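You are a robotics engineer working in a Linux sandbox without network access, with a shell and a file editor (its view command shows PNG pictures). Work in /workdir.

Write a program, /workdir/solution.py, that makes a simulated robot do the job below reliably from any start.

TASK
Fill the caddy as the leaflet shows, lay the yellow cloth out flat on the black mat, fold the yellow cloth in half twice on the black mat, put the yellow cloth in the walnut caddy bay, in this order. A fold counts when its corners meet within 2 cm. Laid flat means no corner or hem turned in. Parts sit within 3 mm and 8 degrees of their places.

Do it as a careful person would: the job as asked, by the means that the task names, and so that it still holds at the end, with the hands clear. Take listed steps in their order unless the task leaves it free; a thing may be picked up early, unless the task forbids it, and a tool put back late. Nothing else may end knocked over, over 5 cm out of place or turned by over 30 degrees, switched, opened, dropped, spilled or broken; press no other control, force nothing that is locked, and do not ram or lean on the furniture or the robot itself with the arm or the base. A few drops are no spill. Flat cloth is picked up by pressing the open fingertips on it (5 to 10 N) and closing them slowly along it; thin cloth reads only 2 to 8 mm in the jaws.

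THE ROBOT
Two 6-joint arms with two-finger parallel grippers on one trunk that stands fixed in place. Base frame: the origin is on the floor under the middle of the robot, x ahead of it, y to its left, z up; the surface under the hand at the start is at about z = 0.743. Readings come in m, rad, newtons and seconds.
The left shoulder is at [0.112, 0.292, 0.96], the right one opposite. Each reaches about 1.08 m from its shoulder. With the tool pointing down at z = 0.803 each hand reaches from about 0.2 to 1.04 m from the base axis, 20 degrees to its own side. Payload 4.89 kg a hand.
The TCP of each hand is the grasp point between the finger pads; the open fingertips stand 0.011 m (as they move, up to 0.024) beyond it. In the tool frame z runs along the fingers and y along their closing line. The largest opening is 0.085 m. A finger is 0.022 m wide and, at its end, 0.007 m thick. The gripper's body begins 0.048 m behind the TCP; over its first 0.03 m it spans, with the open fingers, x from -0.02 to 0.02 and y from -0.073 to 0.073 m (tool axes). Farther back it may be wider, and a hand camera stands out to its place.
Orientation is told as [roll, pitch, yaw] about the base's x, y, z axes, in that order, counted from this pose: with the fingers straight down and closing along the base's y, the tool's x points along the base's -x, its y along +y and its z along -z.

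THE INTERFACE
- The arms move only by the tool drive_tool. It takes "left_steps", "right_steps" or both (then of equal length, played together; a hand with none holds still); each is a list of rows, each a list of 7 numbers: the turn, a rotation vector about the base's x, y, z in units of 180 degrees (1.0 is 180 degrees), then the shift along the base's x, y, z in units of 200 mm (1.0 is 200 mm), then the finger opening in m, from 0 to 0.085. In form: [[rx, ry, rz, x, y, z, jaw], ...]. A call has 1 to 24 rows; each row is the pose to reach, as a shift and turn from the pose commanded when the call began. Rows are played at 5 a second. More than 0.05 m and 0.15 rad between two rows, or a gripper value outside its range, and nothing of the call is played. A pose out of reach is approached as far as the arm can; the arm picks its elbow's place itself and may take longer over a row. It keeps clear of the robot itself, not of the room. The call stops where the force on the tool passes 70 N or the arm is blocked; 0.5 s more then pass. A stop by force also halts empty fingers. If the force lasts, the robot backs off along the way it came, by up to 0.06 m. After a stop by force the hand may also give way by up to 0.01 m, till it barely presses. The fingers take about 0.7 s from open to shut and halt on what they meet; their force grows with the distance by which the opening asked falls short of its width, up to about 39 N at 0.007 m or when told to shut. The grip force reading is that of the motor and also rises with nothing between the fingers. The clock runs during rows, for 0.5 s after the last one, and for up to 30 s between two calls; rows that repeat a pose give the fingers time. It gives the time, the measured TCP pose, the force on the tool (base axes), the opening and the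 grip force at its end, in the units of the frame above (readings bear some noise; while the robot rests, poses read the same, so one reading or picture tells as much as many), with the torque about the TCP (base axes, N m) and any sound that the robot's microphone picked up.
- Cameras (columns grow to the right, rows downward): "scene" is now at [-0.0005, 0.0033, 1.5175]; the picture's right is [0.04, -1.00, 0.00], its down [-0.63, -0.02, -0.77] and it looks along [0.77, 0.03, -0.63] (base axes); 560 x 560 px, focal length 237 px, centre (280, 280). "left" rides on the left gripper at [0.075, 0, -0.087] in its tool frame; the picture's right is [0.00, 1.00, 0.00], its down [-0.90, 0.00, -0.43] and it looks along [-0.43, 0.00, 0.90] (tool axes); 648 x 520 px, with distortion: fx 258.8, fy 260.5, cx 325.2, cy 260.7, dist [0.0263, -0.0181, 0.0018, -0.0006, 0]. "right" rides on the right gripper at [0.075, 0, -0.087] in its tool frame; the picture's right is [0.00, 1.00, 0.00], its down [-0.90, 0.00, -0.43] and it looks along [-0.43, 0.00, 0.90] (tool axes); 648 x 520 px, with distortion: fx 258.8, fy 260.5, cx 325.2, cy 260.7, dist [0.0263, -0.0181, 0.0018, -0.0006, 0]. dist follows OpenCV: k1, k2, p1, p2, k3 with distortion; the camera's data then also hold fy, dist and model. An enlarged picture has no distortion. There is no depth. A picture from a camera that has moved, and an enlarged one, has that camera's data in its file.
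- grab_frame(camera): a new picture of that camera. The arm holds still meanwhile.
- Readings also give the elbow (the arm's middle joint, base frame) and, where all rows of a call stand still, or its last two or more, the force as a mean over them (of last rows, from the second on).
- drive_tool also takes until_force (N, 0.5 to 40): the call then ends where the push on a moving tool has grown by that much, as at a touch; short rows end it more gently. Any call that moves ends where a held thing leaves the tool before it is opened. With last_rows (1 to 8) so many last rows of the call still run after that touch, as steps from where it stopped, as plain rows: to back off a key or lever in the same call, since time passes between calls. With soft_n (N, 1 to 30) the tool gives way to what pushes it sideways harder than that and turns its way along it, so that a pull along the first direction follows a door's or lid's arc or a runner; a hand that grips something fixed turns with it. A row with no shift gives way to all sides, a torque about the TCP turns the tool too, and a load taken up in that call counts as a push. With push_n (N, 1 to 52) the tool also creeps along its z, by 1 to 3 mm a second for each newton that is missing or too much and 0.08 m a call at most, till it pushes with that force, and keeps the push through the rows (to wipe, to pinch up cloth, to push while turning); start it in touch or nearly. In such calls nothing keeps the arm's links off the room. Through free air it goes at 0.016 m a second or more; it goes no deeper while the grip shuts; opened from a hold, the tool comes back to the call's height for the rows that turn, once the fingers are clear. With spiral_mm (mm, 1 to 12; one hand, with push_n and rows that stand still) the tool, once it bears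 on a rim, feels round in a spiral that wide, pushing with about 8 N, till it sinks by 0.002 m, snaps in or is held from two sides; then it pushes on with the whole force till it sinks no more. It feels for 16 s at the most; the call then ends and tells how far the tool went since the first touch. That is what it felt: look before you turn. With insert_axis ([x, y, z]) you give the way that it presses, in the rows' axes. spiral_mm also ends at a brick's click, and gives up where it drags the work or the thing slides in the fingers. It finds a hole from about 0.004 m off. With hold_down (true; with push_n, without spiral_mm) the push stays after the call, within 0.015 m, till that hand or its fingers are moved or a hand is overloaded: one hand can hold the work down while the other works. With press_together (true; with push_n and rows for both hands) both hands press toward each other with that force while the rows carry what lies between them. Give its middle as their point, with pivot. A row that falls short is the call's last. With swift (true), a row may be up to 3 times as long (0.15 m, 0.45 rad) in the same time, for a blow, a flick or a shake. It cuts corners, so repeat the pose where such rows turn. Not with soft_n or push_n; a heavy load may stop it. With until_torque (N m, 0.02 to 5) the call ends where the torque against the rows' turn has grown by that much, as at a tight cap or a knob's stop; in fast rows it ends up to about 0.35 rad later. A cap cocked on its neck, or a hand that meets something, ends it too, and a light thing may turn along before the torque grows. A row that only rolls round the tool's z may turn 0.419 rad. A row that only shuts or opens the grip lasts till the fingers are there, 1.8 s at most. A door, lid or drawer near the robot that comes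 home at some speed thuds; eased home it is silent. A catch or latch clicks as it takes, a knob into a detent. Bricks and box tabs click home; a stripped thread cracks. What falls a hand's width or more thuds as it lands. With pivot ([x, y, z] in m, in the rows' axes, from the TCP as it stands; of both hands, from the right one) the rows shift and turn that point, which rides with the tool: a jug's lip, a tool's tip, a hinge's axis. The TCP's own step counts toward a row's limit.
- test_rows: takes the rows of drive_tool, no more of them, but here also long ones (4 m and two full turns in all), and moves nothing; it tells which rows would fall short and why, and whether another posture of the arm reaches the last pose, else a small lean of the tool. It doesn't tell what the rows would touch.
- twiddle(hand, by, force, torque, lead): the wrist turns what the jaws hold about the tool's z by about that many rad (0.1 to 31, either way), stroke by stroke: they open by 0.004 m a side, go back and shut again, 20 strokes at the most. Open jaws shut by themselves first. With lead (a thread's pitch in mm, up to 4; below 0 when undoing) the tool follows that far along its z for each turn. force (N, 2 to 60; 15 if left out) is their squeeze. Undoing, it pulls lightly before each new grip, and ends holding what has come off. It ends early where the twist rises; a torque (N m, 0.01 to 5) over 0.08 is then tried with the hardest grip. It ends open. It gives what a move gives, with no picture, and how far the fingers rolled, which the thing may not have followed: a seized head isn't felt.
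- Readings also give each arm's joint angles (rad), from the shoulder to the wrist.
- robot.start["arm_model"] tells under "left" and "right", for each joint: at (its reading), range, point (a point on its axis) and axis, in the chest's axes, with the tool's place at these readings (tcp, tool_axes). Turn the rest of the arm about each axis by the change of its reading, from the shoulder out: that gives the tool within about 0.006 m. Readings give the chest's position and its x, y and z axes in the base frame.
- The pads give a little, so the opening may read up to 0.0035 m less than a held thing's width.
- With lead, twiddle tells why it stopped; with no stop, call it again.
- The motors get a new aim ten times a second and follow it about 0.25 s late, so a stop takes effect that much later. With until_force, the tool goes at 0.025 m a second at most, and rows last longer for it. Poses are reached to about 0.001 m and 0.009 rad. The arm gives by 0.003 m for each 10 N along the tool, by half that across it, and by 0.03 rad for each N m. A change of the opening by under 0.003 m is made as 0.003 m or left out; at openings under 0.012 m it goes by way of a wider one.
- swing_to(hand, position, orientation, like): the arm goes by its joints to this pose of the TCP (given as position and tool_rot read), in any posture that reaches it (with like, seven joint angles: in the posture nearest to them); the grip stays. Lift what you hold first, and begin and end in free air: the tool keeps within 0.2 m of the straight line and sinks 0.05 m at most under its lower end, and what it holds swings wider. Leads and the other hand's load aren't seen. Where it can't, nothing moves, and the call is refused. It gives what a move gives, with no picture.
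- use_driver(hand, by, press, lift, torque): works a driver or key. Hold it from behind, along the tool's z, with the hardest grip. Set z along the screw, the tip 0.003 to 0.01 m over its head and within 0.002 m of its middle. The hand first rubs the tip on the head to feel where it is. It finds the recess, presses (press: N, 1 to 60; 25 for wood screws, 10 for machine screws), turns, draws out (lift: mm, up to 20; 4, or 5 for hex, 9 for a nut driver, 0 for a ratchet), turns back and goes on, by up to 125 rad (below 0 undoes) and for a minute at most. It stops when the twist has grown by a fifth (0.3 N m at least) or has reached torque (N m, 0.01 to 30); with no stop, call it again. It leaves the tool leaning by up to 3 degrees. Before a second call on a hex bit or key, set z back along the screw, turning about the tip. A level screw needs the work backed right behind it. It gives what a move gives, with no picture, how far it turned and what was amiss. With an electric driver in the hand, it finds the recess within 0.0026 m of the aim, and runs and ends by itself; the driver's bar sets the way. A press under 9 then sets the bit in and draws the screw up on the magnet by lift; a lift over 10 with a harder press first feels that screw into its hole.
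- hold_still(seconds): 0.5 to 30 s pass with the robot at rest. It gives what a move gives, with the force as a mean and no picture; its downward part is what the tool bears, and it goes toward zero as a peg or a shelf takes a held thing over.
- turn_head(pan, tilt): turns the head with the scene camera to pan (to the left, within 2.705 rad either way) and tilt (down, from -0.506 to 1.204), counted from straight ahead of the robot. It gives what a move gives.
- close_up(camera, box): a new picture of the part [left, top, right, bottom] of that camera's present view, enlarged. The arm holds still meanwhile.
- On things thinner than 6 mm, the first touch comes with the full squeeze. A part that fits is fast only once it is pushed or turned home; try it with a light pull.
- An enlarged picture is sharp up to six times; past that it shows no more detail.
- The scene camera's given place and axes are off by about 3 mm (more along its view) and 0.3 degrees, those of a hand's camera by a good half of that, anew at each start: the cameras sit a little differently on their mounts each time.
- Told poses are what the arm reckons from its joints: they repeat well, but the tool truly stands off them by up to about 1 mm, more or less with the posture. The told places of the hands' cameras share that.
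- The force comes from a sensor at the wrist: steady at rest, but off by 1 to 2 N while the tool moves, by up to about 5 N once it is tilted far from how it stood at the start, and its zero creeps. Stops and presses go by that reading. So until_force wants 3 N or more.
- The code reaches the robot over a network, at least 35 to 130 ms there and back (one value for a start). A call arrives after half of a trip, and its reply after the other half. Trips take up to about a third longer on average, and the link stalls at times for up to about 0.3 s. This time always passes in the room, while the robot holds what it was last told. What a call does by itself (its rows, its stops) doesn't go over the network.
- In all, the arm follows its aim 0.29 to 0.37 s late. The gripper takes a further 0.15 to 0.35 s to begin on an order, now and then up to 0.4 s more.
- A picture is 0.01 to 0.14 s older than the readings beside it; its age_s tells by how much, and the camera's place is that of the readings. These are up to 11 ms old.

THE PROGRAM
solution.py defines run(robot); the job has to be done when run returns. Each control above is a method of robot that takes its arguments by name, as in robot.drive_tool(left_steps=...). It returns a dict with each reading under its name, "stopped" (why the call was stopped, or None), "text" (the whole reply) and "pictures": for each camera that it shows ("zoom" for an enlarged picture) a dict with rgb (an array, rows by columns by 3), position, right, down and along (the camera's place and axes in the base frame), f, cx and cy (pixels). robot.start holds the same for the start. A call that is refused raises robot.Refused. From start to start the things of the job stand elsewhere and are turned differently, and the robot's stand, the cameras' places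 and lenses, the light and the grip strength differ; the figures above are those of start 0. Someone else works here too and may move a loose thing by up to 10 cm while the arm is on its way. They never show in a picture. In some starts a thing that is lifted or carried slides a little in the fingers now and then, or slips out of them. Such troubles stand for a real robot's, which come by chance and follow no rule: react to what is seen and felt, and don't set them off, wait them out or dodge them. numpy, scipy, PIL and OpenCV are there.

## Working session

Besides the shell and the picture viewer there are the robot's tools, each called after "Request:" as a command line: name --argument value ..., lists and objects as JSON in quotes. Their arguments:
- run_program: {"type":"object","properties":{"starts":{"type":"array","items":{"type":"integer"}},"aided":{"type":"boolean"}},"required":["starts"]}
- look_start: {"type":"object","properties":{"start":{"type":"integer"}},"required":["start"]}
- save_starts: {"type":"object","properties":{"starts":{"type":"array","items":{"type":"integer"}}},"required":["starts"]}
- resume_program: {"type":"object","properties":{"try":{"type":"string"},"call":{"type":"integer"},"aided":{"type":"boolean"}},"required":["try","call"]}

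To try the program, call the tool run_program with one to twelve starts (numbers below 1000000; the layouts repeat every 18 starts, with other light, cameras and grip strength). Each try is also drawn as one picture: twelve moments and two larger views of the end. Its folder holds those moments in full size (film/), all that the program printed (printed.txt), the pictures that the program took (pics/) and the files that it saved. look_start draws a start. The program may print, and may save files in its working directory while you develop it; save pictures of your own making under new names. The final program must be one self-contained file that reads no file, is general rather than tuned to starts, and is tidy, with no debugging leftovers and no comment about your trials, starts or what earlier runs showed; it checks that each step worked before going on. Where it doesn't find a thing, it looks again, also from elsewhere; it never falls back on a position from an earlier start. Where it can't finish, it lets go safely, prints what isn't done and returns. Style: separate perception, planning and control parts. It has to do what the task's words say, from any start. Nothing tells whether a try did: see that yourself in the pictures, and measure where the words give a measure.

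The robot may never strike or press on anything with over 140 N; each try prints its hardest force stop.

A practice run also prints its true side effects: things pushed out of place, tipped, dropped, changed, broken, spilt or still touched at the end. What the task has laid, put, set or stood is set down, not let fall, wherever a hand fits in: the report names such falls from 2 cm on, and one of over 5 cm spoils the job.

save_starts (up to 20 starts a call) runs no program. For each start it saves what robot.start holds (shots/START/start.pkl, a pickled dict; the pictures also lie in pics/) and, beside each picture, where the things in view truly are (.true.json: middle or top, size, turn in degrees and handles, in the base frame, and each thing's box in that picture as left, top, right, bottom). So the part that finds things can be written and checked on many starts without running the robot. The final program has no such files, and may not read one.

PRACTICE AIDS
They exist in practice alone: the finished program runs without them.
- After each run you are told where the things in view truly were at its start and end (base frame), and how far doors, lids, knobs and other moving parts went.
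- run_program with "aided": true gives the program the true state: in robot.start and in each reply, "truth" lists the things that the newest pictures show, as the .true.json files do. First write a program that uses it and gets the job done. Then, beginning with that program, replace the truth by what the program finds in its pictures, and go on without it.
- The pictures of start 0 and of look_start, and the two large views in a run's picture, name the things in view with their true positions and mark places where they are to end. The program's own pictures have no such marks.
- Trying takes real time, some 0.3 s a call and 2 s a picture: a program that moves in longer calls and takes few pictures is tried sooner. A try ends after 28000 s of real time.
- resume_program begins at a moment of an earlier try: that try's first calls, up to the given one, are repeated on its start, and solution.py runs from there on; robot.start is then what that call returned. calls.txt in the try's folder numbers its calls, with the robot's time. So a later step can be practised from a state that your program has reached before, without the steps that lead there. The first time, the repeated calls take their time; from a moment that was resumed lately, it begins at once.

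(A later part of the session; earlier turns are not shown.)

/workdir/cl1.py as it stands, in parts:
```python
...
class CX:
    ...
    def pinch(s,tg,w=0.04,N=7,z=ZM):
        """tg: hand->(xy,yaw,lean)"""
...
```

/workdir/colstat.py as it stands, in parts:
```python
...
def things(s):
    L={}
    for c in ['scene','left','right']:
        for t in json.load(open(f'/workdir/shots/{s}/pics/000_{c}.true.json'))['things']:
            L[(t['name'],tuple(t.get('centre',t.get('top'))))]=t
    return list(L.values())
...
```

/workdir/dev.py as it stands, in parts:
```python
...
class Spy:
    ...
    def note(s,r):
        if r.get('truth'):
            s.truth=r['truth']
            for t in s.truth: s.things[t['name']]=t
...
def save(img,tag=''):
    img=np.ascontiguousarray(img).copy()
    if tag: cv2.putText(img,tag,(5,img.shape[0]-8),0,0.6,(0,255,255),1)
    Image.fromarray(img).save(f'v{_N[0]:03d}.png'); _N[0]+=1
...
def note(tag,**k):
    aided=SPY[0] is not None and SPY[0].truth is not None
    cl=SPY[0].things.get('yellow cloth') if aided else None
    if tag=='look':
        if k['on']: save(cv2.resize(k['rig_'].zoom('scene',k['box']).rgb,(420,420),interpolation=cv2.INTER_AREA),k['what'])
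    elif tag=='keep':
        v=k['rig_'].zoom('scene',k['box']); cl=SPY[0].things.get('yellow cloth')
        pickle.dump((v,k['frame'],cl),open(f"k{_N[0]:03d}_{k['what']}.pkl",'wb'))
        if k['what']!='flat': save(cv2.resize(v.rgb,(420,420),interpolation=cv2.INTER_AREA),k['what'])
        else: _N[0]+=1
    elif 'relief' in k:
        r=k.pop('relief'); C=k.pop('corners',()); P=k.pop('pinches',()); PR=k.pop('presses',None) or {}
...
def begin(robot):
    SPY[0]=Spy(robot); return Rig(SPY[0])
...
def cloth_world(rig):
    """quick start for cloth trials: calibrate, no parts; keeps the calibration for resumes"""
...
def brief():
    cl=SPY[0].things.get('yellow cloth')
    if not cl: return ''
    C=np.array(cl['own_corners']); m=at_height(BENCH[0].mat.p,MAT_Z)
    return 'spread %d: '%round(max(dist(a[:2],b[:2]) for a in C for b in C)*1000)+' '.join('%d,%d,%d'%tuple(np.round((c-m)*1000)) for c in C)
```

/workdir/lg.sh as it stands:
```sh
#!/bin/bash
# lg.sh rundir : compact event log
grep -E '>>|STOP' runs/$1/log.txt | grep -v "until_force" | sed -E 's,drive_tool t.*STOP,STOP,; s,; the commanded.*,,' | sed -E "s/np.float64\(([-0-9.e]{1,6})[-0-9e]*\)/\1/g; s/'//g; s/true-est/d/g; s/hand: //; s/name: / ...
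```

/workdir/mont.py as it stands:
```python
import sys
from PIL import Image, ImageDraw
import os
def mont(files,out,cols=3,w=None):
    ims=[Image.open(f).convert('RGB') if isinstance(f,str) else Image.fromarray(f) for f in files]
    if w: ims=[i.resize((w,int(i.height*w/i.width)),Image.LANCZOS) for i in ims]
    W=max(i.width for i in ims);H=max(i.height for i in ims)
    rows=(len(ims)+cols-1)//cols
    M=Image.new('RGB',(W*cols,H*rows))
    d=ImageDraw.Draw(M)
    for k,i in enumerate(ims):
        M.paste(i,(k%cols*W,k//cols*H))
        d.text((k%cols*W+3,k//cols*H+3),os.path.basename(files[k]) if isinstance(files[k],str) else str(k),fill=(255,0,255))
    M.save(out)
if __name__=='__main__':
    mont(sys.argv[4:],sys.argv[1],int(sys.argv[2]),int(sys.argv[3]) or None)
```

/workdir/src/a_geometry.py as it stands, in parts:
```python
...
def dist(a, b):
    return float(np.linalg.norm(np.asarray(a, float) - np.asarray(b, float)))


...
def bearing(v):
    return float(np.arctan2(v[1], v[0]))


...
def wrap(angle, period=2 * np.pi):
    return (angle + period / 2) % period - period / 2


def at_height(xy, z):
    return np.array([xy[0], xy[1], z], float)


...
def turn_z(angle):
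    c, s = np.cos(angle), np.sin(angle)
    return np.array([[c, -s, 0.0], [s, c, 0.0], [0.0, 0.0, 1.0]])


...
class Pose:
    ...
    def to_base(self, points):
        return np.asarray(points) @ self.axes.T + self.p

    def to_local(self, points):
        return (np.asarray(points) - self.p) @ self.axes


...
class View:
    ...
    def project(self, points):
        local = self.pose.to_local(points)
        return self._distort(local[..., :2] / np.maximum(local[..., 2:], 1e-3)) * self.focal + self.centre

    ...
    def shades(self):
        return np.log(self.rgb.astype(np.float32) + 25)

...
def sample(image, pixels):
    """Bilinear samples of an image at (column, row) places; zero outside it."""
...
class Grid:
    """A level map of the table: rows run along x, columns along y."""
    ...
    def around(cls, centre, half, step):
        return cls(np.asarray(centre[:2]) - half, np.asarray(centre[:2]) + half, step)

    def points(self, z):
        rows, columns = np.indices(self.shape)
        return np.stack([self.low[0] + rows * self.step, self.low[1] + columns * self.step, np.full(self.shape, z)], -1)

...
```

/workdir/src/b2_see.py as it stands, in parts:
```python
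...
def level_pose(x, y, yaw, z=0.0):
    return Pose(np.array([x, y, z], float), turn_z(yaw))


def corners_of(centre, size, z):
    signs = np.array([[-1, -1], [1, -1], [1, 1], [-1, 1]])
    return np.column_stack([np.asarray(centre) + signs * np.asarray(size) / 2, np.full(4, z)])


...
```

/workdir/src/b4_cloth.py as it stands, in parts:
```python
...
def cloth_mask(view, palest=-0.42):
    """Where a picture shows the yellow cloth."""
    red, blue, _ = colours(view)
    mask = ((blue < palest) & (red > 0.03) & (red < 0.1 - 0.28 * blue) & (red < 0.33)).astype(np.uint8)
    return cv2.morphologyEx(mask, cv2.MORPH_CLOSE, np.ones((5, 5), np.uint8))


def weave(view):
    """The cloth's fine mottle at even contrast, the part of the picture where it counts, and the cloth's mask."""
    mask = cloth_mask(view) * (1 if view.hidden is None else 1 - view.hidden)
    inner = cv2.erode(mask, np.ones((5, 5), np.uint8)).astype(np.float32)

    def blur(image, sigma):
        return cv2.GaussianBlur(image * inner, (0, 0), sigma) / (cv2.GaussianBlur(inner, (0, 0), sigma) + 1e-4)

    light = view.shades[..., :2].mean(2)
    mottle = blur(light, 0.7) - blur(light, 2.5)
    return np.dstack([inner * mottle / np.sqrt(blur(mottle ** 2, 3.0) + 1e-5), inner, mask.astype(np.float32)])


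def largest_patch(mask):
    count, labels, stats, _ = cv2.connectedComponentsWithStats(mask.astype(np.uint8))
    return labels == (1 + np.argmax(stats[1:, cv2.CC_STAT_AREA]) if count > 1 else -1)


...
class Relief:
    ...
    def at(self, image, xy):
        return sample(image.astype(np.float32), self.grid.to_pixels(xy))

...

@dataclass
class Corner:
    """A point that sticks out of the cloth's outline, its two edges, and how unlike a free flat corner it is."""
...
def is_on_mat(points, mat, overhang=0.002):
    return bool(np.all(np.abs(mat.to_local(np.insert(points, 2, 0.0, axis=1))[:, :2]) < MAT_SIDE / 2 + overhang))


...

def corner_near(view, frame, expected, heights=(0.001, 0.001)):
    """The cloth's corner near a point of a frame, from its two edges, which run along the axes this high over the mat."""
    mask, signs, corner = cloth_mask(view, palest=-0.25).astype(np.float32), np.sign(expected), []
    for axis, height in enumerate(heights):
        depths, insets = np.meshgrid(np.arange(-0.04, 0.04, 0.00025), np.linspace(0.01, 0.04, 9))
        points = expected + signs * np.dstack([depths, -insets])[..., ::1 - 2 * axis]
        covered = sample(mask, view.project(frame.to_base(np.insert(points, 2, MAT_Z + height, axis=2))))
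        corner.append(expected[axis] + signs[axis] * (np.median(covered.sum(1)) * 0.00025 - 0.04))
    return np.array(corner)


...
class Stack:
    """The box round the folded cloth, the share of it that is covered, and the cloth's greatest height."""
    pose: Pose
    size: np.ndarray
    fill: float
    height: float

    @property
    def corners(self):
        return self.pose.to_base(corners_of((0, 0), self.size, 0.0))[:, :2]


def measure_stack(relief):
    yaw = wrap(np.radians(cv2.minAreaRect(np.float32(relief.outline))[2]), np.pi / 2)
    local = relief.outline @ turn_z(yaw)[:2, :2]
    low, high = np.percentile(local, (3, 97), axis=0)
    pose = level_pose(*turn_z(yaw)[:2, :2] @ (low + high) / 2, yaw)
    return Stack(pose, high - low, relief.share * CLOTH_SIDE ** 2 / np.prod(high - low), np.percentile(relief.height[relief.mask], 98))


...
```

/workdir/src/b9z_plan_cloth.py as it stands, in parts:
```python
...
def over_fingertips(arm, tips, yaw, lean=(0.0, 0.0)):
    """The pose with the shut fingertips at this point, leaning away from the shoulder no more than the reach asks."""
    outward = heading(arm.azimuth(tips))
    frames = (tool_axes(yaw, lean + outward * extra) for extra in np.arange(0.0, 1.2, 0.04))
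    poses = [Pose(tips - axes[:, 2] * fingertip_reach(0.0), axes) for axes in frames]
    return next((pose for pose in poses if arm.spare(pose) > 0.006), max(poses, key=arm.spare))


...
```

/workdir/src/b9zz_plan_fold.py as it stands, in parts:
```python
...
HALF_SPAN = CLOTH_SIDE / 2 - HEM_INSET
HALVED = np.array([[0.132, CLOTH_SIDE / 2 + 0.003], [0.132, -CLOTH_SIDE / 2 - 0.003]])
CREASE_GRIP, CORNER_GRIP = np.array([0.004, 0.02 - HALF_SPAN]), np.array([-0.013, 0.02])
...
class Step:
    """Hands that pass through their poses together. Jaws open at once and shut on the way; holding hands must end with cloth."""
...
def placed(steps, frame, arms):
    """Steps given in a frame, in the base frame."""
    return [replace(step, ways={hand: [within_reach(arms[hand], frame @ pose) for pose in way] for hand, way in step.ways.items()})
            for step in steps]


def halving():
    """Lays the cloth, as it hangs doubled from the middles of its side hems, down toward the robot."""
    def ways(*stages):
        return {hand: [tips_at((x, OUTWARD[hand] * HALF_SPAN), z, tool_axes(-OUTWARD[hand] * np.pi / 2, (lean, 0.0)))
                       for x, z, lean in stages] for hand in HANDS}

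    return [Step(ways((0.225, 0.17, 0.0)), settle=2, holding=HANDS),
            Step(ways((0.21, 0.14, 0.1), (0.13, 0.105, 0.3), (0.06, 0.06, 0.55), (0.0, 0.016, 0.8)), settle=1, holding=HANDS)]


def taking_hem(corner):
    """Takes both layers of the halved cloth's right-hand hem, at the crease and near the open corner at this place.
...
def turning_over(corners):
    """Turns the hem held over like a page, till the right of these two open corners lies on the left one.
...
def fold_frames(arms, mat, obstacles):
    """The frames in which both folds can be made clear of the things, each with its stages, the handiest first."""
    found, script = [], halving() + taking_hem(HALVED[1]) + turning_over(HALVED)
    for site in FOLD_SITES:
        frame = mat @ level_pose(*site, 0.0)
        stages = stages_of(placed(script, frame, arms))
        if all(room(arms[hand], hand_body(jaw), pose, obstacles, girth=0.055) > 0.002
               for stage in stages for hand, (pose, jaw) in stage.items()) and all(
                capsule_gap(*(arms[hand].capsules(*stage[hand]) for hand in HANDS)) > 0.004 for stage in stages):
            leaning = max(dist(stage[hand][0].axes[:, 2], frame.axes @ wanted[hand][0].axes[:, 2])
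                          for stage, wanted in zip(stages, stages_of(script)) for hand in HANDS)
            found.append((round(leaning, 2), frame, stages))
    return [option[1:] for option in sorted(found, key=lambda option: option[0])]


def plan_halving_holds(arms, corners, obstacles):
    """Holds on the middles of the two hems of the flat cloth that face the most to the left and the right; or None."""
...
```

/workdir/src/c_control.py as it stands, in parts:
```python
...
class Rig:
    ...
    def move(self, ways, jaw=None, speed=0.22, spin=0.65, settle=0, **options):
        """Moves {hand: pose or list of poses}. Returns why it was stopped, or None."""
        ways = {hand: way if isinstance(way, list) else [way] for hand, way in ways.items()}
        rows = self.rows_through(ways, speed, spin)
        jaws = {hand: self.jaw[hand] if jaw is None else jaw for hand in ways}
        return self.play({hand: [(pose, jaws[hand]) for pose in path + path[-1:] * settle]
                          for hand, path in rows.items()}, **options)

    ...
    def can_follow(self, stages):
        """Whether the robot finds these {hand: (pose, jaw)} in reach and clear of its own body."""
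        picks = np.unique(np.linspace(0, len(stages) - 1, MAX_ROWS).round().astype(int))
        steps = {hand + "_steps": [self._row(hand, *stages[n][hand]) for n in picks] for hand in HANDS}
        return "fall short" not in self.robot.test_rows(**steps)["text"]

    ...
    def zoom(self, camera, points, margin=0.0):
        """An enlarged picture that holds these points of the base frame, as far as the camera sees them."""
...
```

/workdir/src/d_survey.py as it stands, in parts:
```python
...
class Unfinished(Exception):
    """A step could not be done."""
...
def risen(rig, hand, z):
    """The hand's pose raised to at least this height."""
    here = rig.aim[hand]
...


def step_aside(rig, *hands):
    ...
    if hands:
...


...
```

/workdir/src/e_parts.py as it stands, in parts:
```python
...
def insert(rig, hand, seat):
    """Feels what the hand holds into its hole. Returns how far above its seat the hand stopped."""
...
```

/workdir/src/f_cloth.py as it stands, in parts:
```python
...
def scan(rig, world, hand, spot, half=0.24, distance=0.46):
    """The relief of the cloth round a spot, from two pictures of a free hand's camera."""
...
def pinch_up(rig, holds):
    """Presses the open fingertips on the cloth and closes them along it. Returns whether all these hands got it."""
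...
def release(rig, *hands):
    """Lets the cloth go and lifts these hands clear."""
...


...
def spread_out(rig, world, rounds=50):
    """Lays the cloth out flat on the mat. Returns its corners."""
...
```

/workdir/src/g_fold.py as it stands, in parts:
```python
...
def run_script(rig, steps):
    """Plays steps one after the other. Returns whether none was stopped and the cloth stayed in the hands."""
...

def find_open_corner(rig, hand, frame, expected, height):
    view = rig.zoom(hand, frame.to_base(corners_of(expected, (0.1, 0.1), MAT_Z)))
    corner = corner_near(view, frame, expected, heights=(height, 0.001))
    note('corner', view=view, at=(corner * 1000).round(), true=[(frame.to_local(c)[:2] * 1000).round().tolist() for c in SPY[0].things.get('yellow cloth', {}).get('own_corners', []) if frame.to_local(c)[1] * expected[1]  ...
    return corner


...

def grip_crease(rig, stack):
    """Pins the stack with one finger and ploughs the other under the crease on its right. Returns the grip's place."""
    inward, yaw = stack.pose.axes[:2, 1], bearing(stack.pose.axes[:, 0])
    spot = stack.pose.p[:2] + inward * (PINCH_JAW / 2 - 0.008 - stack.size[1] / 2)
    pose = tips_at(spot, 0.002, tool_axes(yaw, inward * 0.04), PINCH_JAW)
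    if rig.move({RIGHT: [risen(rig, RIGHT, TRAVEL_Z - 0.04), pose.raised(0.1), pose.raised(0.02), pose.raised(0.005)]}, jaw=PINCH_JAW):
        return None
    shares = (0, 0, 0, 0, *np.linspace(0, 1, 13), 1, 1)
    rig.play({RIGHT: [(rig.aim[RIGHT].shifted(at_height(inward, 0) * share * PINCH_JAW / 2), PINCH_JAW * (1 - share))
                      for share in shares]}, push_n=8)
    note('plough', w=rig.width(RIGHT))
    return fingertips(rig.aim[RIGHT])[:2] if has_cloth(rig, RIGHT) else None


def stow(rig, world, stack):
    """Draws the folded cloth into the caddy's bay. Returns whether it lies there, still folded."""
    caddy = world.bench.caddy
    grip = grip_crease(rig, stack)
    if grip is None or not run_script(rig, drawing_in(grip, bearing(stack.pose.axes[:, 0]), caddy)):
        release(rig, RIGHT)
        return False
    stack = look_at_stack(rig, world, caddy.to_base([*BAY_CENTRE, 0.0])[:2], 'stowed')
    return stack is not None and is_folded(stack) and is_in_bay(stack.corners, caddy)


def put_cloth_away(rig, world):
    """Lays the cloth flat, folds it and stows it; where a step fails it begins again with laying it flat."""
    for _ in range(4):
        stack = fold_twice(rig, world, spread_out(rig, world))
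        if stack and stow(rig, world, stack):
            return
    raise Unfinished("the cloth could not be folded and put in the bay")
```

View /workdir/pics/m.png

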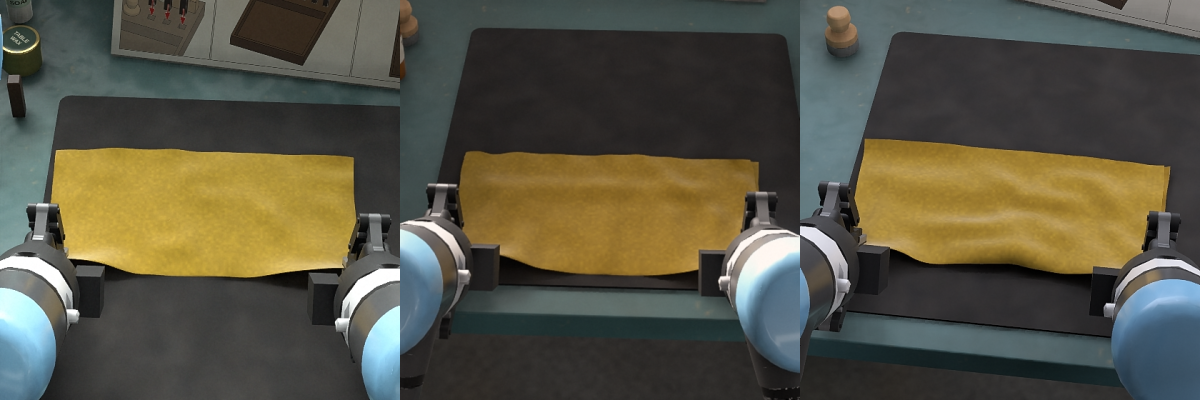

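```bash
cd /workdir && python3 - <<'EOF'
p='src/b4_cloth.py'; s=open(p).read()
a=s.index('def weave(view):'); b=s.index('def largest_patch')
s=s[:a]+'''def mottle(light, inside, finest):
    """The fine pattern of a picture at even contrast, in the part that counts."""
    def blur(image, sigma):
        return cv2.GaussianBlur(image * inside, (0, 0), sigma) / (cv2.GaussianBlur(inside, (0, 0), sigma) + 1e-4)

    detail = blur(light, finest) - blur(light, 3.5 * finest)
    return inside * detail / np.sqrt(blur(detail ** 2, 4.3 * finest) + 1e-5)


def weave(view):
    """The cloth's mottle, the part of the picture where it counts, and the cloth's mask."""
    mask = cloth_mask(view) * (1 if view.hidden is None else 1 - view.hidden)
    inside = cv2.erode(mask, np.ones((5, 5), np.uint8)).astype(np.float32)
    return np.dstack([mottle(view.shades[..., :2].mean(2), inside, 0.7), inside, mask.astype(np.float32)])


'''+s[b:]
s=s.replace('''def corner_near(view, frame, expected, heights=(0.001, 0.001)):
    """The cloth's corner near a point of a frame, from its two edges, which run along the axes this high over the mat."""
    mask, signs, corner = cloth_mask(view, palest=-0.25).astype(np.float32), np.sign(expected), []
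    for axis, height in enumerate(heights):
''','''def corner_near(view, frame, expected, height=0.001):
    """The outline's corner near a point of a frame, from its two edges, which run along the axes this high over the mat."""
    mask, signs, corner = cloth_mask(view, palest=-0.25).astype(np.float32), np.sign(expected), []
    for axis in range(2):
''')
s=s.replace('''@dataclass
class Stack:''','''def weave_map(view, frame, centre, half, height):
    """The cloth's mottle round a point of a frame, this high over the mat, at a millimetre a pixel."""
    pixels = view.project(frame.to_base(Grid.around(centre, half, 0.001).points(MAT_Z + height)))
    inside = cv2.erode(np.float32(sample(np.float32(cloth_mask(view, palest=-0.25)), pixels) > 0.9), np.ones((3, 3)))
    return mottle(sample(view.shades[..., :2].mean(2), pixels), inside, 1.0)


@dataclass
class Pattern:
    """A picture of the flat cloth and the cloth's frame in it: by their mottle its corners are known again."""
    view: View
    frame: Pose

    def turned(self):
        return Pattern(self.view, self.frame @ level_pose(0.0, 0.0, np.pi))

    def corner_near(self, view, frame, expected, height):
        """The corner of the topmost layer near a point of a frame, with whose axes it runs; or None."""
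        signs = np.sign(expected)
        field_seen = weave_map(view, frame, expected - 0.03 * signs, 0.065, height)
        patches = [weave_map(self.view, self.frame @ level_pose(*signs * CLOTH_SIDE / 2, skew), -0.03 * signs, 0.025, 0.001)
                   for skew in np.linspace(-0.14, 0.14, 7)]
        scores = np.max([cv2.matchTemplate(field_seen, patch, cv2.TM_CCORR) / patch.size for patch in patches], axis=0)
        note('match', score=round(float(scores.max()), 2))
        return expected + np.argwhere(scores == scores.max())[0] * 0.001 - 0.04 if scores.max() > 0.28 else None


@dataclass
class Stack:''')
s=s.replace('''    """The box round the folded cloth, the share of it that is covered, and the cloth's greatest height."""
    pose: Pose
    size: np.ndarray
    fill: float
    height: float
''','''    """The box round the folded cloth, the share of it that is covered, and how far apart the corners that show are."""
    pose: Pose
    size: np.ndarray
    fill: float
    spread: float
''')
a=s.index('def measure_stack'); 
s=s[:a]+'''def measure_stack(relief, pattern):
    """The stack whose open corners lie ahead on the left; pattern is that of its topmost layer."""
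    yaw = wrap(np.radians(cv2.minAreaRect(np.float32(relief.outline))[2]), np.pi / 2)
    local = relief.outline @ turn_z(yaw)[:2, :2]
    low, high = np.percentile(local, (3, 97), axis=0)
    pose, size = level_pose(*turn_z(yaw)[:2, :2] @ (low + high) / 2, yaw), high - low
    near_corner = pose.to_base(Grid.around(size / 2 - 0.035, 0.02, 0.004).points(0.0))[..., :2]
    height = np.median(relief.at(relief.height + relief.ground, near_corner)) - MAT_Z
    tops = [corner for view in relief.views if (corner := pattern.corner_near(view, pose, size / 2, height)) is not None]
    outer = np.mean([corner_near(view, pose, size / 2, height - 0.003) for view in relief.views], axis=0)
    note('stack', tops=(np.array(tops) * 1000).round().tolist(), outer=(outer * 1000).round(), h=round(float(height), 4),
         true=[(pose.to_local(c)[:2] * 1000).round().tolist() for c in SPY[0].things.get('yellow cloth', {}).get('own_corners', [])])
    return Stack(pose, size, relief.share * CLOTH_SIDE ** 2 / np.prod(size), dist(np.mean(tops, axis=0), outer) if tops else np.inf)


def is_folded(stack):
    """Whether the cloth covers no more than a quarter of itself would, and its corners are together."""
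    return bool(np.all(np.abs(stack.size - CLOTH_SIDE / 2) < 0.016)) and stack.fill > 0.9 and stack.spread < 0.019
'''
open(p,'w').write(s)

p='src/b9zz_plan_fold.py'; s=open(p).read()
s=s.replace('''    """Lays the cloth, as it hangs doubled from the middles of its side hems, down toward the robot."""''','''    """Lets the cloth hang doubled from the middles of its side hems, lays it down toward the robot, and lifts it again."""''')
s=s.replace('''(0.0, 0.016, 0.8)), settle=1, holding=HANDS)]''','''(0.0, 0.016, 0.8)), settle=1, holding=HANDS),
            Step(ways((0.08, 0.1, 0.4)), holding=HANDS)]''')
s=s.replace("halving() + taking_hem","halving()[:2] + taking_hem")
s=s.replace("HALVED = np.array([[0.132, CLOTH_SIDE / 2 + 0.003], [0.132, -CLOTH_SIDE / 2 - 0.003]])","HALVED = np.array([[0.133, CLOTH_SIDE / 2 + 0.002], [0.133, -CLOTH_SIDE / 2 - 0.002]])")
open(p,'w').write(s)

p='src/g_fold.py'; s=open(p).read()
a=s.index('def find_open_corner'); b=s.index('def grip_crease')
s=s[:a]+'''def open_corners(rig, pattern, frame):
    """The two open corners of the halved cloth; None unless both layers end there."""
    view = rig.zoom("scene", frame.to_base(corners_of((0.08, 0.0), (0.2, 0.36), MAT_Z)))
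    outer = np.array([corner_near(view, frame, expected, 0.005) for expected in HALVED])
    tops = [pattern.corner_near(view, frame, expected, 0.004) for expected in HALVED]
    note('halved', picture=view, outer=(outer * 1000).round().tolist(), tops=[t is not None and (t * 1000).round().tolist() for t in tops],
         true=[(frame.to_local(c)[:2] * 1000).round().tolist() for c in SPY[0].things.get('yellow cloth', {}).get('own_corners', [])])
    together = all(top is not None and dist(top, corner) < 0.011 for top, corner in zip(tops, outer))
    return outer if together and np.all(np.abs(outer - HALVED) < (0.008, 0.012)) else None


def fold_once(rig, holds, pattern, frame):
    """Folds the flat cloth in half and keeps hold of the crease. Returns its two open corners; None where it failed."""
    if not pinch_up(rig, holds):
        return None
    hang, lay_down, lift_again = placed(halving(), frame, rig.arm)
    lift = Step({hold.hand: [over_fingertips(rig.arm[hold.hand], at_height(hold.pinch.spot, MAT_Z + z), bearing(hold.pinch.inward))
                             for z in (0.06, 0.17)] for hold in holds}, settle=2, holding=HANDS)
    for first in (lift, lift_again, lift_again):
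        if not run_script(rig, [first, hang, lay_down]):
            return None
        corners = open_corners(rig, pattern, frame)
        if corners is not None:
            return corners
    return None


def fold_again(rig, frame, corners):
    """Folds the halved cloth in half again and lets it go. Returns whether the hands kept their holds."""
    if not run_script(rig, placed(taking_hem(corners[1]) + turning_over(corners)[:1], frame, rig.arm)):
        return False
    view = rig.zoom(RIGHT, frame.to_base(corners_of(corners[0], (0.1, 0.1), MAT_Z)))
    fixed = corner_near(view, frame, corners[0], 0.002)
    note('corner', view=view, at=(fixed * 1000).round(), true=[(frame.to_local(c)[:2] * 1000).round().tolist() for c in SPY[0].things.get('yellow cloth', {}).get('own_corners', [])])
    return dist(fixed, corners[0]) < 0.035 and run_script(rig, placed(turning_over(np.array([fixed, corners[1]]))[1:], frame, rig.arm))


def look_at_stack(rig, world, spot, pattern):
    step_aside(rig, LEFT)
    relief = scan(rig, world, RIGHT, spot, half=0.15, distance=0.36)
    stack = measure_stack(relief, pattern) if relief.share > 0.1 else None
    note('folded', relief=relief, stack=stack and ((stack.size * 1000).round(), round(stack.fill, 2), round(float(stack.spread), 3)))
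    return stack


def fold_twice(rig, world, flat):
    """Folds the cloth with these flat corners in half twice on the mat.

    Returns the stack and the pattern of its topmost layer; None where it isn't folded well.
    """
    mat, obstacles = world.bench.mat, world.obstacles()
    step_aside(rig, *HANDS)
    frame = next((frame for frame, stages in fold_frames(rig.arm, mat, obstacles) if rig.can_follow(stages)), None)
    if frame is None:
        raise Unfinished("there is no room to fold the cloth")
    holds = plan_halving_holds(rig.arm, flat, obstacles)
    if holds is None:
        return None
    yaw = bearing(holds[0].pinch.spot - holds[1].pinch.spot) - np.pi / 2
    pattern = Pattern(rig.zoom("scene", np.insert(flat, 2, MAT_Z, axis=1), margin=3), level_pose(*flat.mean(0), yaw))
    note('frame', at=(frame.p - mat.p)[:2], dump=pattern)
    corners = fold_once(rig, holds, pattern, frame)
    if corners is None or not fold_again(rig, frame, corners):
        release(rig, *HANDS)
        return None
    rig.move({hand: risen(rig, hand, TRAVEL_Z - 0.04) for hand in HANDS})
    stack = look_at_stack(rig, world, frame.to_base([0.06, CLOTH_SIDE / 4, 0.0])[:2], pattern.turned())
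    return (stack, pattern.turned()) if stack and is_folded(stack) and is_on_mat(stack.corners, mat, 0.012) else None


'''+s[b:]
s=s.replace("def stow(rig, world, stack):","def stow(rig, world, stack, pattern):").replace("[:2], 'stowed')","[:2], pattern)")
s=s.replace("""        stack = fold_twice(rig, world, spread_out(rig, world))
        if stack and stow(rig, world, stack):""","""        folded = fold_twice(rig, world, spread_out(rig, world))
        if folded and stow(rig, world, *folded):""")
open(p,'w').write(s)
p='dev.py'; s=open(p).read()
s=s.replace("""    if tag=='look':""","""    if 'dump' in k: pickle.dump(k.pop('dump'),open(f'd{_K[0]:03d}_{tag}.pkl','wb'))
    if 'picture' in k: save(cv2.resize(k.pop('picture').rgb,(420,420),interpolation=cv2.INTER_AREA),tag); k['@']=SPY[0].n
    if tag=='look':""")
open(p,'w').write(s)
EOF
cat > t_tex.py <<'EOF'
from dev import *
import dev
dev.note=lambda *a,**k:print(a,k,end=' ')
for r in ('063_start8','063_start10','063_start13'):
    v0,flat,cl0=pickle.load(open(glob.glob(f'runs/{r}/k*_flat.pkl')[0],'rb'))
    v1,frame,cl1=pickle.load(open(glob.glob(f'runs/{r}/k*_halved.pkl')[0],'rb'))
    F=level_pose(*flat.mean(0),wrap(bearing(flat[1]-flat[0]+flat[2]-flat[3]),np.pi/2))
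    t=time.time()
    print([Pattern(v0,F).corner_near(v1,frame,e,0.004) for e in HALVED],[corner_near(v1,frame,e,0.005) for e in HALVED],time.time()-t)
    print([Pattern(v0,F).turned().corner_near(v1,frame,e,0.004) for e in HALVED])
EOF
python3 t_tex.py
cat > solution.py <<'EOF'
import sys; sys.path.insert(0,'/workdir')
from dev import *
def run(robot):
    g=begin(robot); w=cloth_world(g)
    try:
        st=fold_twice(g,w,spread_out(g,w,20))
        print('folded',st is not None,g.reading['time'])
        if st: print('stowed',stow(g,w,*st),brief())
    except Unfinished as e: print(e)
EOF
```

```text
('match',) {'score': 0.71} ('match',) {'score': 0.64} [array([0.132 , 0.1485]), array([ 0.132 , -0.1455])] [array([0.133 , 0.1517]), array([ 0.1365, -0.1458])] 0.4058377742767334
('match',) {'score': 0.22} ('match',) {'score': 0.17} [None, None]
('match',) {'score': 0.61} ('match',) {'score': 0.45} [array([0.128 , 0.1495]), array([ 0.126 , -0.1495])] [array([0.1323, 0.1485]), array([ 0.1323, -0.1509])] 0.41200947761535645
('match',) {'score': 0.22} ('match',) {'score': 0.23} [None, None]
('match',) {'score': 0.66} ('match',) {'score': 0.61} [array([0.128 , 0.1535]), array([ 0.133 , -0.1445])] [array([0.1378, 0.153 ]), array([ 0.1345, -0.1484])] 0.33688950538635254
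('match',) {'score': 0.2} ('match',) {'score': 0.21} [None, None]
```

```bash
cd /workdir && sed -i 's/if scores.max() > 0.28 else None/if scores.max() > 0.3 else None/' src/b4_cloth.py && sed -i 's/tops = \[pattern.corner_near(view, frame, expected, 0.004)/tops = [pattern.corner_near(view, frame, expected, 0.003)/; s/dist(top, corner) < 0.011/dist(top, corner) < 0.012/' src/g_fold.py && python3 -c "import dev"
```

```text
(no output)
```

Request:
run_program --starts '[1,5,7,11,17,9]' --aided true

```text
start 1: the program ran to its end; ended at 661 s after 276 calls; force stops 0; side effects: none; picture: runs/065_start1/film.png
truly, at the start (base frame, m): table oil bottle middle [0.819, 0.268, 0.784], turned -45.0 degrees; wood soap bottle middle [0.987, 0.199, 0.78], turned -168.0 degrees; touch up pen middle [0.935, 0.407, 0.792], turned -85.0 degrees; cork block middle [0.747, 0.344, 0.763], turned 76.0 degrees; wax tin middle [0.902, 0.302, 0.758], turned 49.0 degrees; wax applicator middle [0.782, 0.489, 0.765], turned -156.0 degrees; filler stick middle [0.817, 0.198, 0.766], turned 110.0 degrees; filler stick middle [1.004, 0.315, 0.766], turned 0.0 degrees; filler stick middle [0.744, 0.227, 0.766], turned 28.0 degrees; yellow cloth middle [0.646, 0.303, 0.762], its own corners [[0.596, 0.306, 0.744], [0.647, 0.218, 0.741], [0.595, 0.262, 0.743], [0.666, 0.419, 0.741]], 20% lying open; black mat top [0.762, -0.035, 0.743], turned -90.0 degrees; walnut caddy bay top [0.701, -0.355, 0.746], turned -90.0 degrees; pen holder middle [0.869, 0.402, 0.752], turned -85.0 degrees
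truly, at the end (base frame, m): table oil bottle middle [0.819, 0.268, 0.784], turned -45.0 degrees; wood soap bottle middle [0.987, 0.199, 0.78], turned -168.0 degrees; touch up pen middle [0.935, 0.407, 0.792], turned -85.0 degrees; cork block middle [0.747, 0.344, 0.763], turned 76.0 degrees; wax tin middle [0.902, 0.302, 0.758], turned 49.0 degrees; wax applicator middle [0.782, 0.489, 0.765], turned -156.0 degrees; filler stick middle [0.817, 0.198, 0.766], turned 110.0 degrees; filler stick middle [1.004, 0.315, 0.766], turned 0.0 degrees; filler stick middle [0.744, 0.227, 0.766], turned 28.0 degrees; yellow cloth middle [0.733, -0.029, 0.746], its own corners [[0.597, -0.183, 0.744], [0.591, 0.08, 0.744], [0.863, 0.129, 0.746], [0.889, -0.143, 0.744]], 90% lying open; black mat top [0.762, -0.035, 0.743], turned -90.0 degrees; leaflet middle [1.073, -0.113, 0.873], turned -98.0 degrees; walnut caddy middle [0.757, -0.355, 0.757], turned -90.0 degrees; pen holder middle [0.869, 0.402, 0.752], turned -85.0 degrees
the cloth could not be laid flat

start 5: the program ran to its end; ended at 710 s after 305 calls; force stops 0; side effects: none; picture: runs/065_start5/film.png
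truly, at the start (base frame, m): table oil bottle middle [0.877, 0.402, 0.784], turned 103.0 degrees; wood soap bottle middle [0.802, 0.225, 0.78], turned 101.0 degrees; touch up pen middle [0.813, 0.385, 0.792], turned -90.0 degrees; cork block middle [0.773, 0.515, 0.763], turned -38.0 degrees; wax tin middle [0.672, 0.198, 0.758], turned 164.0 degrees; wax applicator middle [0.784, 0.453, 0.765], turned 18.0 degrees; filler stick middle [0.97, 0.258, 0.766], turned -90.0 degrees; filler stick middle [0.614, 0.299, 0.766], turned -9.0 degrees; filler stick middle [0.726, 0.291, 0.766], turned 147.0 degrees; yellow cloth middle [0.53, 0.382, 0.759], its own corners [[0.479, 0.387, 0.741], [0.525, 0.284, 0.741], [0.463, 0.333, 0.741], [0.551, 0.496, 0.741]], 24% lying open; black mat top [0.662, -0.035, 0.743], turned -90.0 degrees; walnut caddy bay top [0.601, -0.355, 0.746], turned -90.0 degrees; pen holder middle [0.747, 0.385, 0.752], turned -90.0 degrees
truly, at the end (base frame, m): table oil bottle middle [0.877, 0.402, 0.784], turned 103.0 degrees; wood soap bottle middle [0.802, 0.225, 0.78], turned 101.0 degrees; touch up pen middle [0.813, 0.385, 0.792], turned -90.0 degrees; cork block middle [0.773, 0.515, 0.763], turned -38.0 degrees; wax tin middle [0.672, 0.198, 0.758], turned 164.0 degrees; wax applicator middle [0.784, 0.453, 0.765], turned 18.0 degrees; filler stick middle [0.97, 0.258, 0.766], turned -90.0 degrees; filler stick middle [0.614, 0.299, 0.766], turned -9.0 degrees; filler stick middle [0.726, 0.291, 0.766], turned 147.0 degrees; yellow cloth middle [0.604, -0.36, 0.75], its own corners [[0.659, -0.302, 0.752], [0.677, -0.288, 0.749], [0.674, -0.289, 0.749], [0.667, -0.282, 0.755]], 25% lying open; black mat top [0.662, -0.035, 0.743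], turned -90.0 degrees; walnut caddy bay top [0.601, -0.355, 0.746], turned -90.0 degrees; walnut caddy middle [0.657, -0.355, 0.757], turned -90.0 degrees; pen holder middle [0.747, 0.385, 0.752], turned -90.0 degrees
folded True 682.1
stowed False spread 23: -4,-266,9 14,-252,6 11,-253,6 4,-246,12

start 7: the program ran to its end; ended at 784 s after 300 calls; force stops 0; side effects: none; picture: runs/065_start7/film.png
truly, at the start (base frame, m): table oil bottle middle [0.924, 0.218, 0.784], turned -105.0 degrees; wood soap bottle middle [0.758, 0.45, 0.78], turned 32.0 degrees; touch up pen middle [0.879, 0.368, 0.792], turned -95.0 degrees; cork block middle [0.705, 0.207, 0.763], turned 9.0 degrees; wax tin middle [0.801, 0.515, 0.758], turned -91.0 degrees; wax applicator middle [0.59, 0.474, 0.765], turned 46.0 degrees; filler stick middle [0.678, 0.368, 0.766], turned 109.0 degrees; filler stick middle [1.014, 0.241, 0.766], turned 129.0 degrees; filler stick middle [0.888, 0.278, 0.766], turned -31.0 degrees; yellow cloth middle [0.573, 0.309, 0.76], its own corners [[0.529, 0.317, 0.741], [0.561, 0.203, 0.741], [0.513, 0.275, 0.741], [0.644, 0.393, 0.742]], 19% lying open; black mat top [0.712, -0.035, 0.743], turned -90.0 degrees; walnut caddy bay top [0.651, -0.355, 0.746], turned -90.0 degrees; walnut caddy middle [0.707, -0.355, 0.757], turned -90.0 degrees; pen holder middle [0.813, 0.374, 0.752], turned -95.0 degrees
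truly, at the end (base frame, m): table oil bottle middle [0.924, 0.218, 0.784], turned -105.0 degrees; wood soap bottle middle [0.758, 0.45, 0.78], turned 32.0 degrees; touch up pen middle [0.879, 0.368, 0.792], turned -95.0 degrees; cork block middle [0.705, 0.207, 0.763], turned 9.0 degrees; wax tin middle [0.801, 0.515, 0.758], turned -91.0 degrees; wax applicator middle [0.59, 0.474, 0.765], turned 46.0 degrees; filler stick middle [0.678, 0.368, 0.766], turned 109.0 degrees; filler stick middle [1.014, 0.241, 0.766], turned 129.0 degrees; filler stick middle [0.888, 0.278, 0.766], turned -31.0 degrees; yellow cloth middle [0.743, 0.027, 0.757], its own corners [[0.867, 0.059, 0.744], [0.779, -0.093, 0.744], [0.578, 0.03, 0.744], [0.737, 0.041, 0.754]], 37% lying open; black mat top [0.712, -0.035, 0.743], turned -90.0 degrees; walnut caddy bay top [0.651, -0.355, 0.746], turned -90.0 degrees; pen holder middle [0.813, 0.374, 0.752], turned -95.0 degrees; walnut caddy middle [0.707, -0.355, 0.757], turned -90.0 degrees
the cloth could not be laid flat

start 11: the program ran to its end; ended at 769 s after 316 calls; force stops 0; side effects: none; picture: runs/065_start11/film.png
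truly, at the start (base frame, m): table oil bottle middle [0.968, 0.359, 0.784], turned 107.0 degrees; wood soap bottle middle [0.774, 0.301, 0.78], turned 166.0 degrees; touch up pen middle [0.931, 0.43, 0.792], turned -90.0 degrees; cork block middle [0.749, 0.518, 0.763], turned -155.0 degrees; wax tin middle [0.929, 0.265, 0.758], turned -65.0 degrees; wax applicator middle [0.838, 0.349, 0.765], turned 83.0 degrees; filler stick middle [0.826, 0.492, 0.766], turned -18.0 degrees; filler stick middle [0.933, 0.554, 0.766], turned 116.0 degrees; filler stick middle [0.683, 0.216, 0.766], turned 21.0 degrees; yellow cloth middle [0.642, 0.387, 0.76], its own corners [[0.598, 0.384, 0.741], [0.66, 0.296, 0.741], [0.58, 0.387, 0.741], [0.663, 0.489, 0.741]], 21% lying open; black mat top [0.762, 0.015, 0.743], turned -90.0 degrees; walnut caddy bay top [0.701, -0.305, 0.746], turned -90.0 degrees; walnut caddy middle [0.757, -0.305, 0.757], turned -90.0 degrees
truly, at the end (base frame, m): table oil bottle middle [0.968, 0.359, 0.784], turned 107.0 degrees; wood soap bottle middle [0.774, 0.301, 0.78], turned 166.0 degrees; touch up pen middle [0.931, 0.43, 0.792], turned -90.0 degrees; cork block middle [0.749, 0.518, 0.763], turned -155.0 degrees; wax tin middle [0.929, 0.265, 0.758], turned -65.0 degrees; wax applicator middle [0.838, 0.349, 0.765], turned 83.0 degrees; filler stick middle [0.826, 0.492, 0.766], turned -18.0 degrees; filler stick middle [0.933, 0.554, 0.766], turned 116.0 degrees; filler stick middle [0.683, 0.216, 0.766], turned 21.0 degrees; yellow cloth middle [0.755, 0.036, 0.746], its own corners [[0.65, -0.111, 0.744], [0.629, 0.151, 0.744], [0.893, 0.175, 0.744], [0.894, -0.098, 0.744]], 86% lying open; black mat top [0.762, 0.015, 0.743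], turned -90.0 degrees; walnut caddy bay top [0.701, -0.305, 0.746], turned -90.0 degrees; walnut caddy middle [0.757, -0.305, 0.757], turned -90.0 degrees; pen holder middle [0.865, 0.429, 0.752], turned -90.0 degrees
the cloth could not be laid flat

start 17: the program ran to its end; ended at 617 s after 263 calls; force stops 0; side effects: none; picture: runs/065_start17/film.png
truly, at the start (base frame, m): table oil bottle middle [0.605, 0.205, 0.784], turned -38.0 degrees; wood soap bottle middle [0.772, 0.394, 0.78], turned 43.0 degrees; touch up pen middle [0.651, 0.402, 0.792], turned -89.0 degrees; cork block middle [0.62, 0.289, 0.763], turned -120.0 degrees; wax tin middle [0.851, 0.322, 0.758], turned 60.0 degrees; wax applicator middle [0.722, 0.228, 0.765], turned -35.0 degrees; filler stick middle [0.666, 0.322, 0.766], turned 165.0 degrees; filler stick middle [0.758, 0.331, 0.766], turned 180.0 degrees; filler stick middle [0.455, 0.19, 0.766], turned -102.0 degrees; yellow cloth middle [0.385, 0.294, 0.763], its own corners [[0.335, 0.298, 0.741], [0.379, 0.196, 0.741], [0.327, 0.242, 0.749], [0.446, 0.359, 0.741]], 21% lying open; black mat top [0.512, -0.035, 0.743], turned -90.0 degrees; walnut caddy bay top [0.451, -0.355, 0.746], turned -90.0 degrees; pen holder middle [0.585, 0.4, 0.752], turned -89.0 degrees; leaflet middle [0.834, -0.127, 0.873], turned -97.0 degrees; walnut caddy middle [0.507, -0.355, 0.757], turned -90.0 degrees
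truly, at the end (base frame, m): table oil bottle middle [0.605, 0.205, 0.784], turned -38.0 degrees; wood soap bottle middle [0.772, 0.394, 0.78], turned 43.0 degrees; touch up pen middle [0.651, 0.402, 0.792], turned -89.0 degrees; cork block middle [0.62, 0.289, 0.763], turned -120.0 degrees; wax tin middle [0.851, 0.322, 0.758], turned 60.0 degrees; wax applicator middle [0.722, 0.228, 0.765], turned -35.0 degrees; filler stick middle [0.666, 0.322, 0.766], turned 165.0 degrees; filler stick middle [0.758, 0.331, 0.766], turned 180.0 degrees; filler stick middle [0.455, 0.19, 0.766], turned -102.0 degrees; yellow cloth middle [0.5, -0.032, 0.746], its own corners [[0.615, -0.176, 0.744], [0.624, 0.108, 0.744], [0.364, 0.116, 0.744], [0.367, -0.169, 0.755]], 83% lying open; black mat top [0.512, -0.035, 0.743], turned -90.0 degrees; walnut caddy bay top [0.451, -0.355, 0.746], turned -90.0 degrees; leaflet middle [0.834, -0.127, 0.873], turned -97.0 degrees; walnut caddy middle [0.507, -0.355, 0.757], turned -90.0 degrees; pen holder middle [0.585, 0.4, 0.752], turned -89.0 degrees
the cloth could not be laid flat

start 9: the program ran to its end; ended at 659 s after 264 calls; force stops 0; side effects: none; picture: runs/065_start9/film.png
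truly, at the start (base frame, m): table oil bottle middle [0.969, 0.293, 0.784], turned 84.0 degrees; wood soap bottle middle [0.787, 0.509, 0.78], turned 154.0 degrees; touch up pen middle [1.017, 0.445, 0.792], turned -85.0 degrees; cork block middle [1.065, 0.285, 0.763], turned 70.0 degrees; wax tin middle [0.834, 0.245, 0.758], turned -10.0 degrees; wax applicator middle [0.86, 0.351, 0.765], turned 169.0 degrees; filler stick middle [0.902, 0.287, 0.766], turned -119.0 degrees; filler stick middle [0.772, 0.278, 0.766], turned -164.0 degrees; yellow cloth middle [0.683, 0.343, 0.76], its own corners [[0.629, 0.346, 0.741], [0.673, 0.242, 0.741], [0.626, 0.295, 0.759], [0.711, 0.46, 0.741]], 22% lying open; black mat top [0.812, 0.015, 0.743], turned -90.0 degrees; walnut caddy bay top [0.751, -0.305, 0.746], turned -90.0 degrees; pen holder middle [0.951, 0.439, 0.752], turned -85.0 degrees
truly, at the end (base frame, m): table oil bottle middle [0.969, 0.293, 0.784], turned 84.0 degrees; wood soap bottle middle [0.787, 0.509, 0.78], turned 154.0 degrees; touch up pen middle [1.017, 0.445, 0.792], turned -85.0 degrees; cork block middle [1.065, 0.285, 0.763], turned 70.0 degrees; wax tin middle [0.834, 0.245, 0.758], turned -10.0 degrees; wax applicator middle [0.86, 0.351, 0.765], turned 169.0 degrees; filler stick middle [0.902, 0.287, 0.766], turned -119.0 degrees; filler stick middle [0.772, 0.278, 0.766], turned -164.0 degrees; yellow cloth middle [0.73, 0.019, 0.746], its own corners [[0.834, 0.178, 0.745], [0.617, 0.15, 0.742], [0.694, -0.123, 0.748], [0.876, -0.102, 0.749]], 79% lying open; black mat top [0.812, 0.015, 0.743], turned -90.0 degrees; walnut caddy middle [0.807, -0.305, 0.757], turned -90.0 degrees; leaflet middle [1.159, 0.005, 0.873],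 turned -97.0 degrees; pen holder middle [0.951, 0.439, 0.752], turned -85.0 degrees
the cloth could not be laid flat
```

```bash
cd /workdir; cat > ls.sh <<'EOF'
#!/bin/bash
# ls.sh runprefix : one line of spreading per start, then the fold events
for r in $(ls -v runs | grep "^$1_"); do echo "== $r: $(./lg.sh $r 100 | grep -E '^[0-9]+ (kite|pair|hem|stroke|flat)' | awk '{printf "%s%s ", substr($2,1,1), substr($3,2)}')"; ./lg.sh $r 260 | grep -E '^(halved|corner|stack|script|plough|match|[0-9]+ folded|[0-9]+ flat)' | sed 's/\.0\b//g; s/array//g' | grep -v '^match'; done
EOF
chmod +x ls.sh; ./ls.sh 065
```

```text
== 065_start1: k.17 k.31 k.34 k.32 p.54 p.54 s.77 s.93 h.87 s.73 s.92 h.92 s.81 s.97 h.93 s.78 s.94 h.91 s.78 s.97 
== 065_start5: k.21 k.34 p.22 k.32 k.49 p.44 p.51 s.78 s.8 s.99 h.99 s.82 s.94 p.9 s.87 h.87 s.78 f.03 
17 flat 1.03 [] {gaps: [4, 3, 3, 3]} @ 259
halved {outer: [[134, 148], [133, -151]], tops: [[132, 148], [125, -150]], true: [[134, -151], [135, 146], [131, 146], [132, -147]], @: 270}
corner {at: ([135., 141.]), true: [[126, 50], [136, 139], [132, 137], [124, 51]]} @ 286
stack {tops: [[76, 62], [75, 62]], outer: ([76., 75.]), h: 0.006, true: [[72, 66], [78, 68], [74, 66], [68, 75]]}
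18 folded 0.26 [] {stack: (([151., 150.]), 0.99, 0.013)} spread 12: 11,162,7 17,164,2 13,162,3 7,171,8 @ 295
plough {w: 0.0028}
stack {tops: [], outer: ([75., 76.]), h: 0.008, true: [[57, 55], [75, 69], [72, 68], [65, 75]]}
19 folded 0.25 [] {stack: (([148., 152.]), 0.98, inf)} spread 23: -4,-266,9 14,-252,6 11,-253,6 4,-246,12 @ 305
== 065_start7: k.16 k.33 p.19 p.62 p.64 p.68 p.64 p.62 s.82 s.84 s.91 p.77 k.38 p.24 k.23 k.25 k.24 k.23 k.21 k.19 
== 065_start9: k.15 k.27 p.3 p.49 p.81 p.82 p.78 p.8 s.74 s.87 h.82 s.77 s.88 h.85 s.78 s.88 h.89 s.8 s.86 p.82 
== 065_start11: k.17 k.31 p.19 k.38 p.31 p.51 k.4 p.4 p.33 p.48 s.71 h.82 h.76 s.71 s.86 h.73 s.77 s.93 h.93 s.75 
== 065_start17: k.16 k.27 k.27 p.34 p.65 s.77 s.8 h.8 s.81 h.79 s.7 h.71 s.78 s.81 h.79 s.77 s.98 h.97 s.78 s.82 
```

```bash
cd /workdir && python3 mont.py pics/m.png 7 270 $(ls runs/065_start1/v0{06,07,08,09,10,11,12,13,14,15,16,17,18,19}.png runs/065_start17/v0{05,06,07,08,09,10,11,12,13,14,15,16,17,18}.png); grep -c "until_force': 25.*STOP" runs/065*/log.txt; grep -c "until_force': 25" runs/065*/log.txt
```

```text
runs/065_start1/log.txt:0
runs/065_start11/log.txt:0
runs/065_start17/log.txt:8
runs/065_start5/log.txt:1
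runs/065_start7/log.txt:0
runs/065_start9/log.txt:0
runs/065_start1/log.txt:10
runs/065_start11/log.txt:6
runs/065_start17/log.txt:10
runs/065_start5/log.txt:7
runs/065_start7/log.txt:3
runs/065_start9/log.txt:8
```

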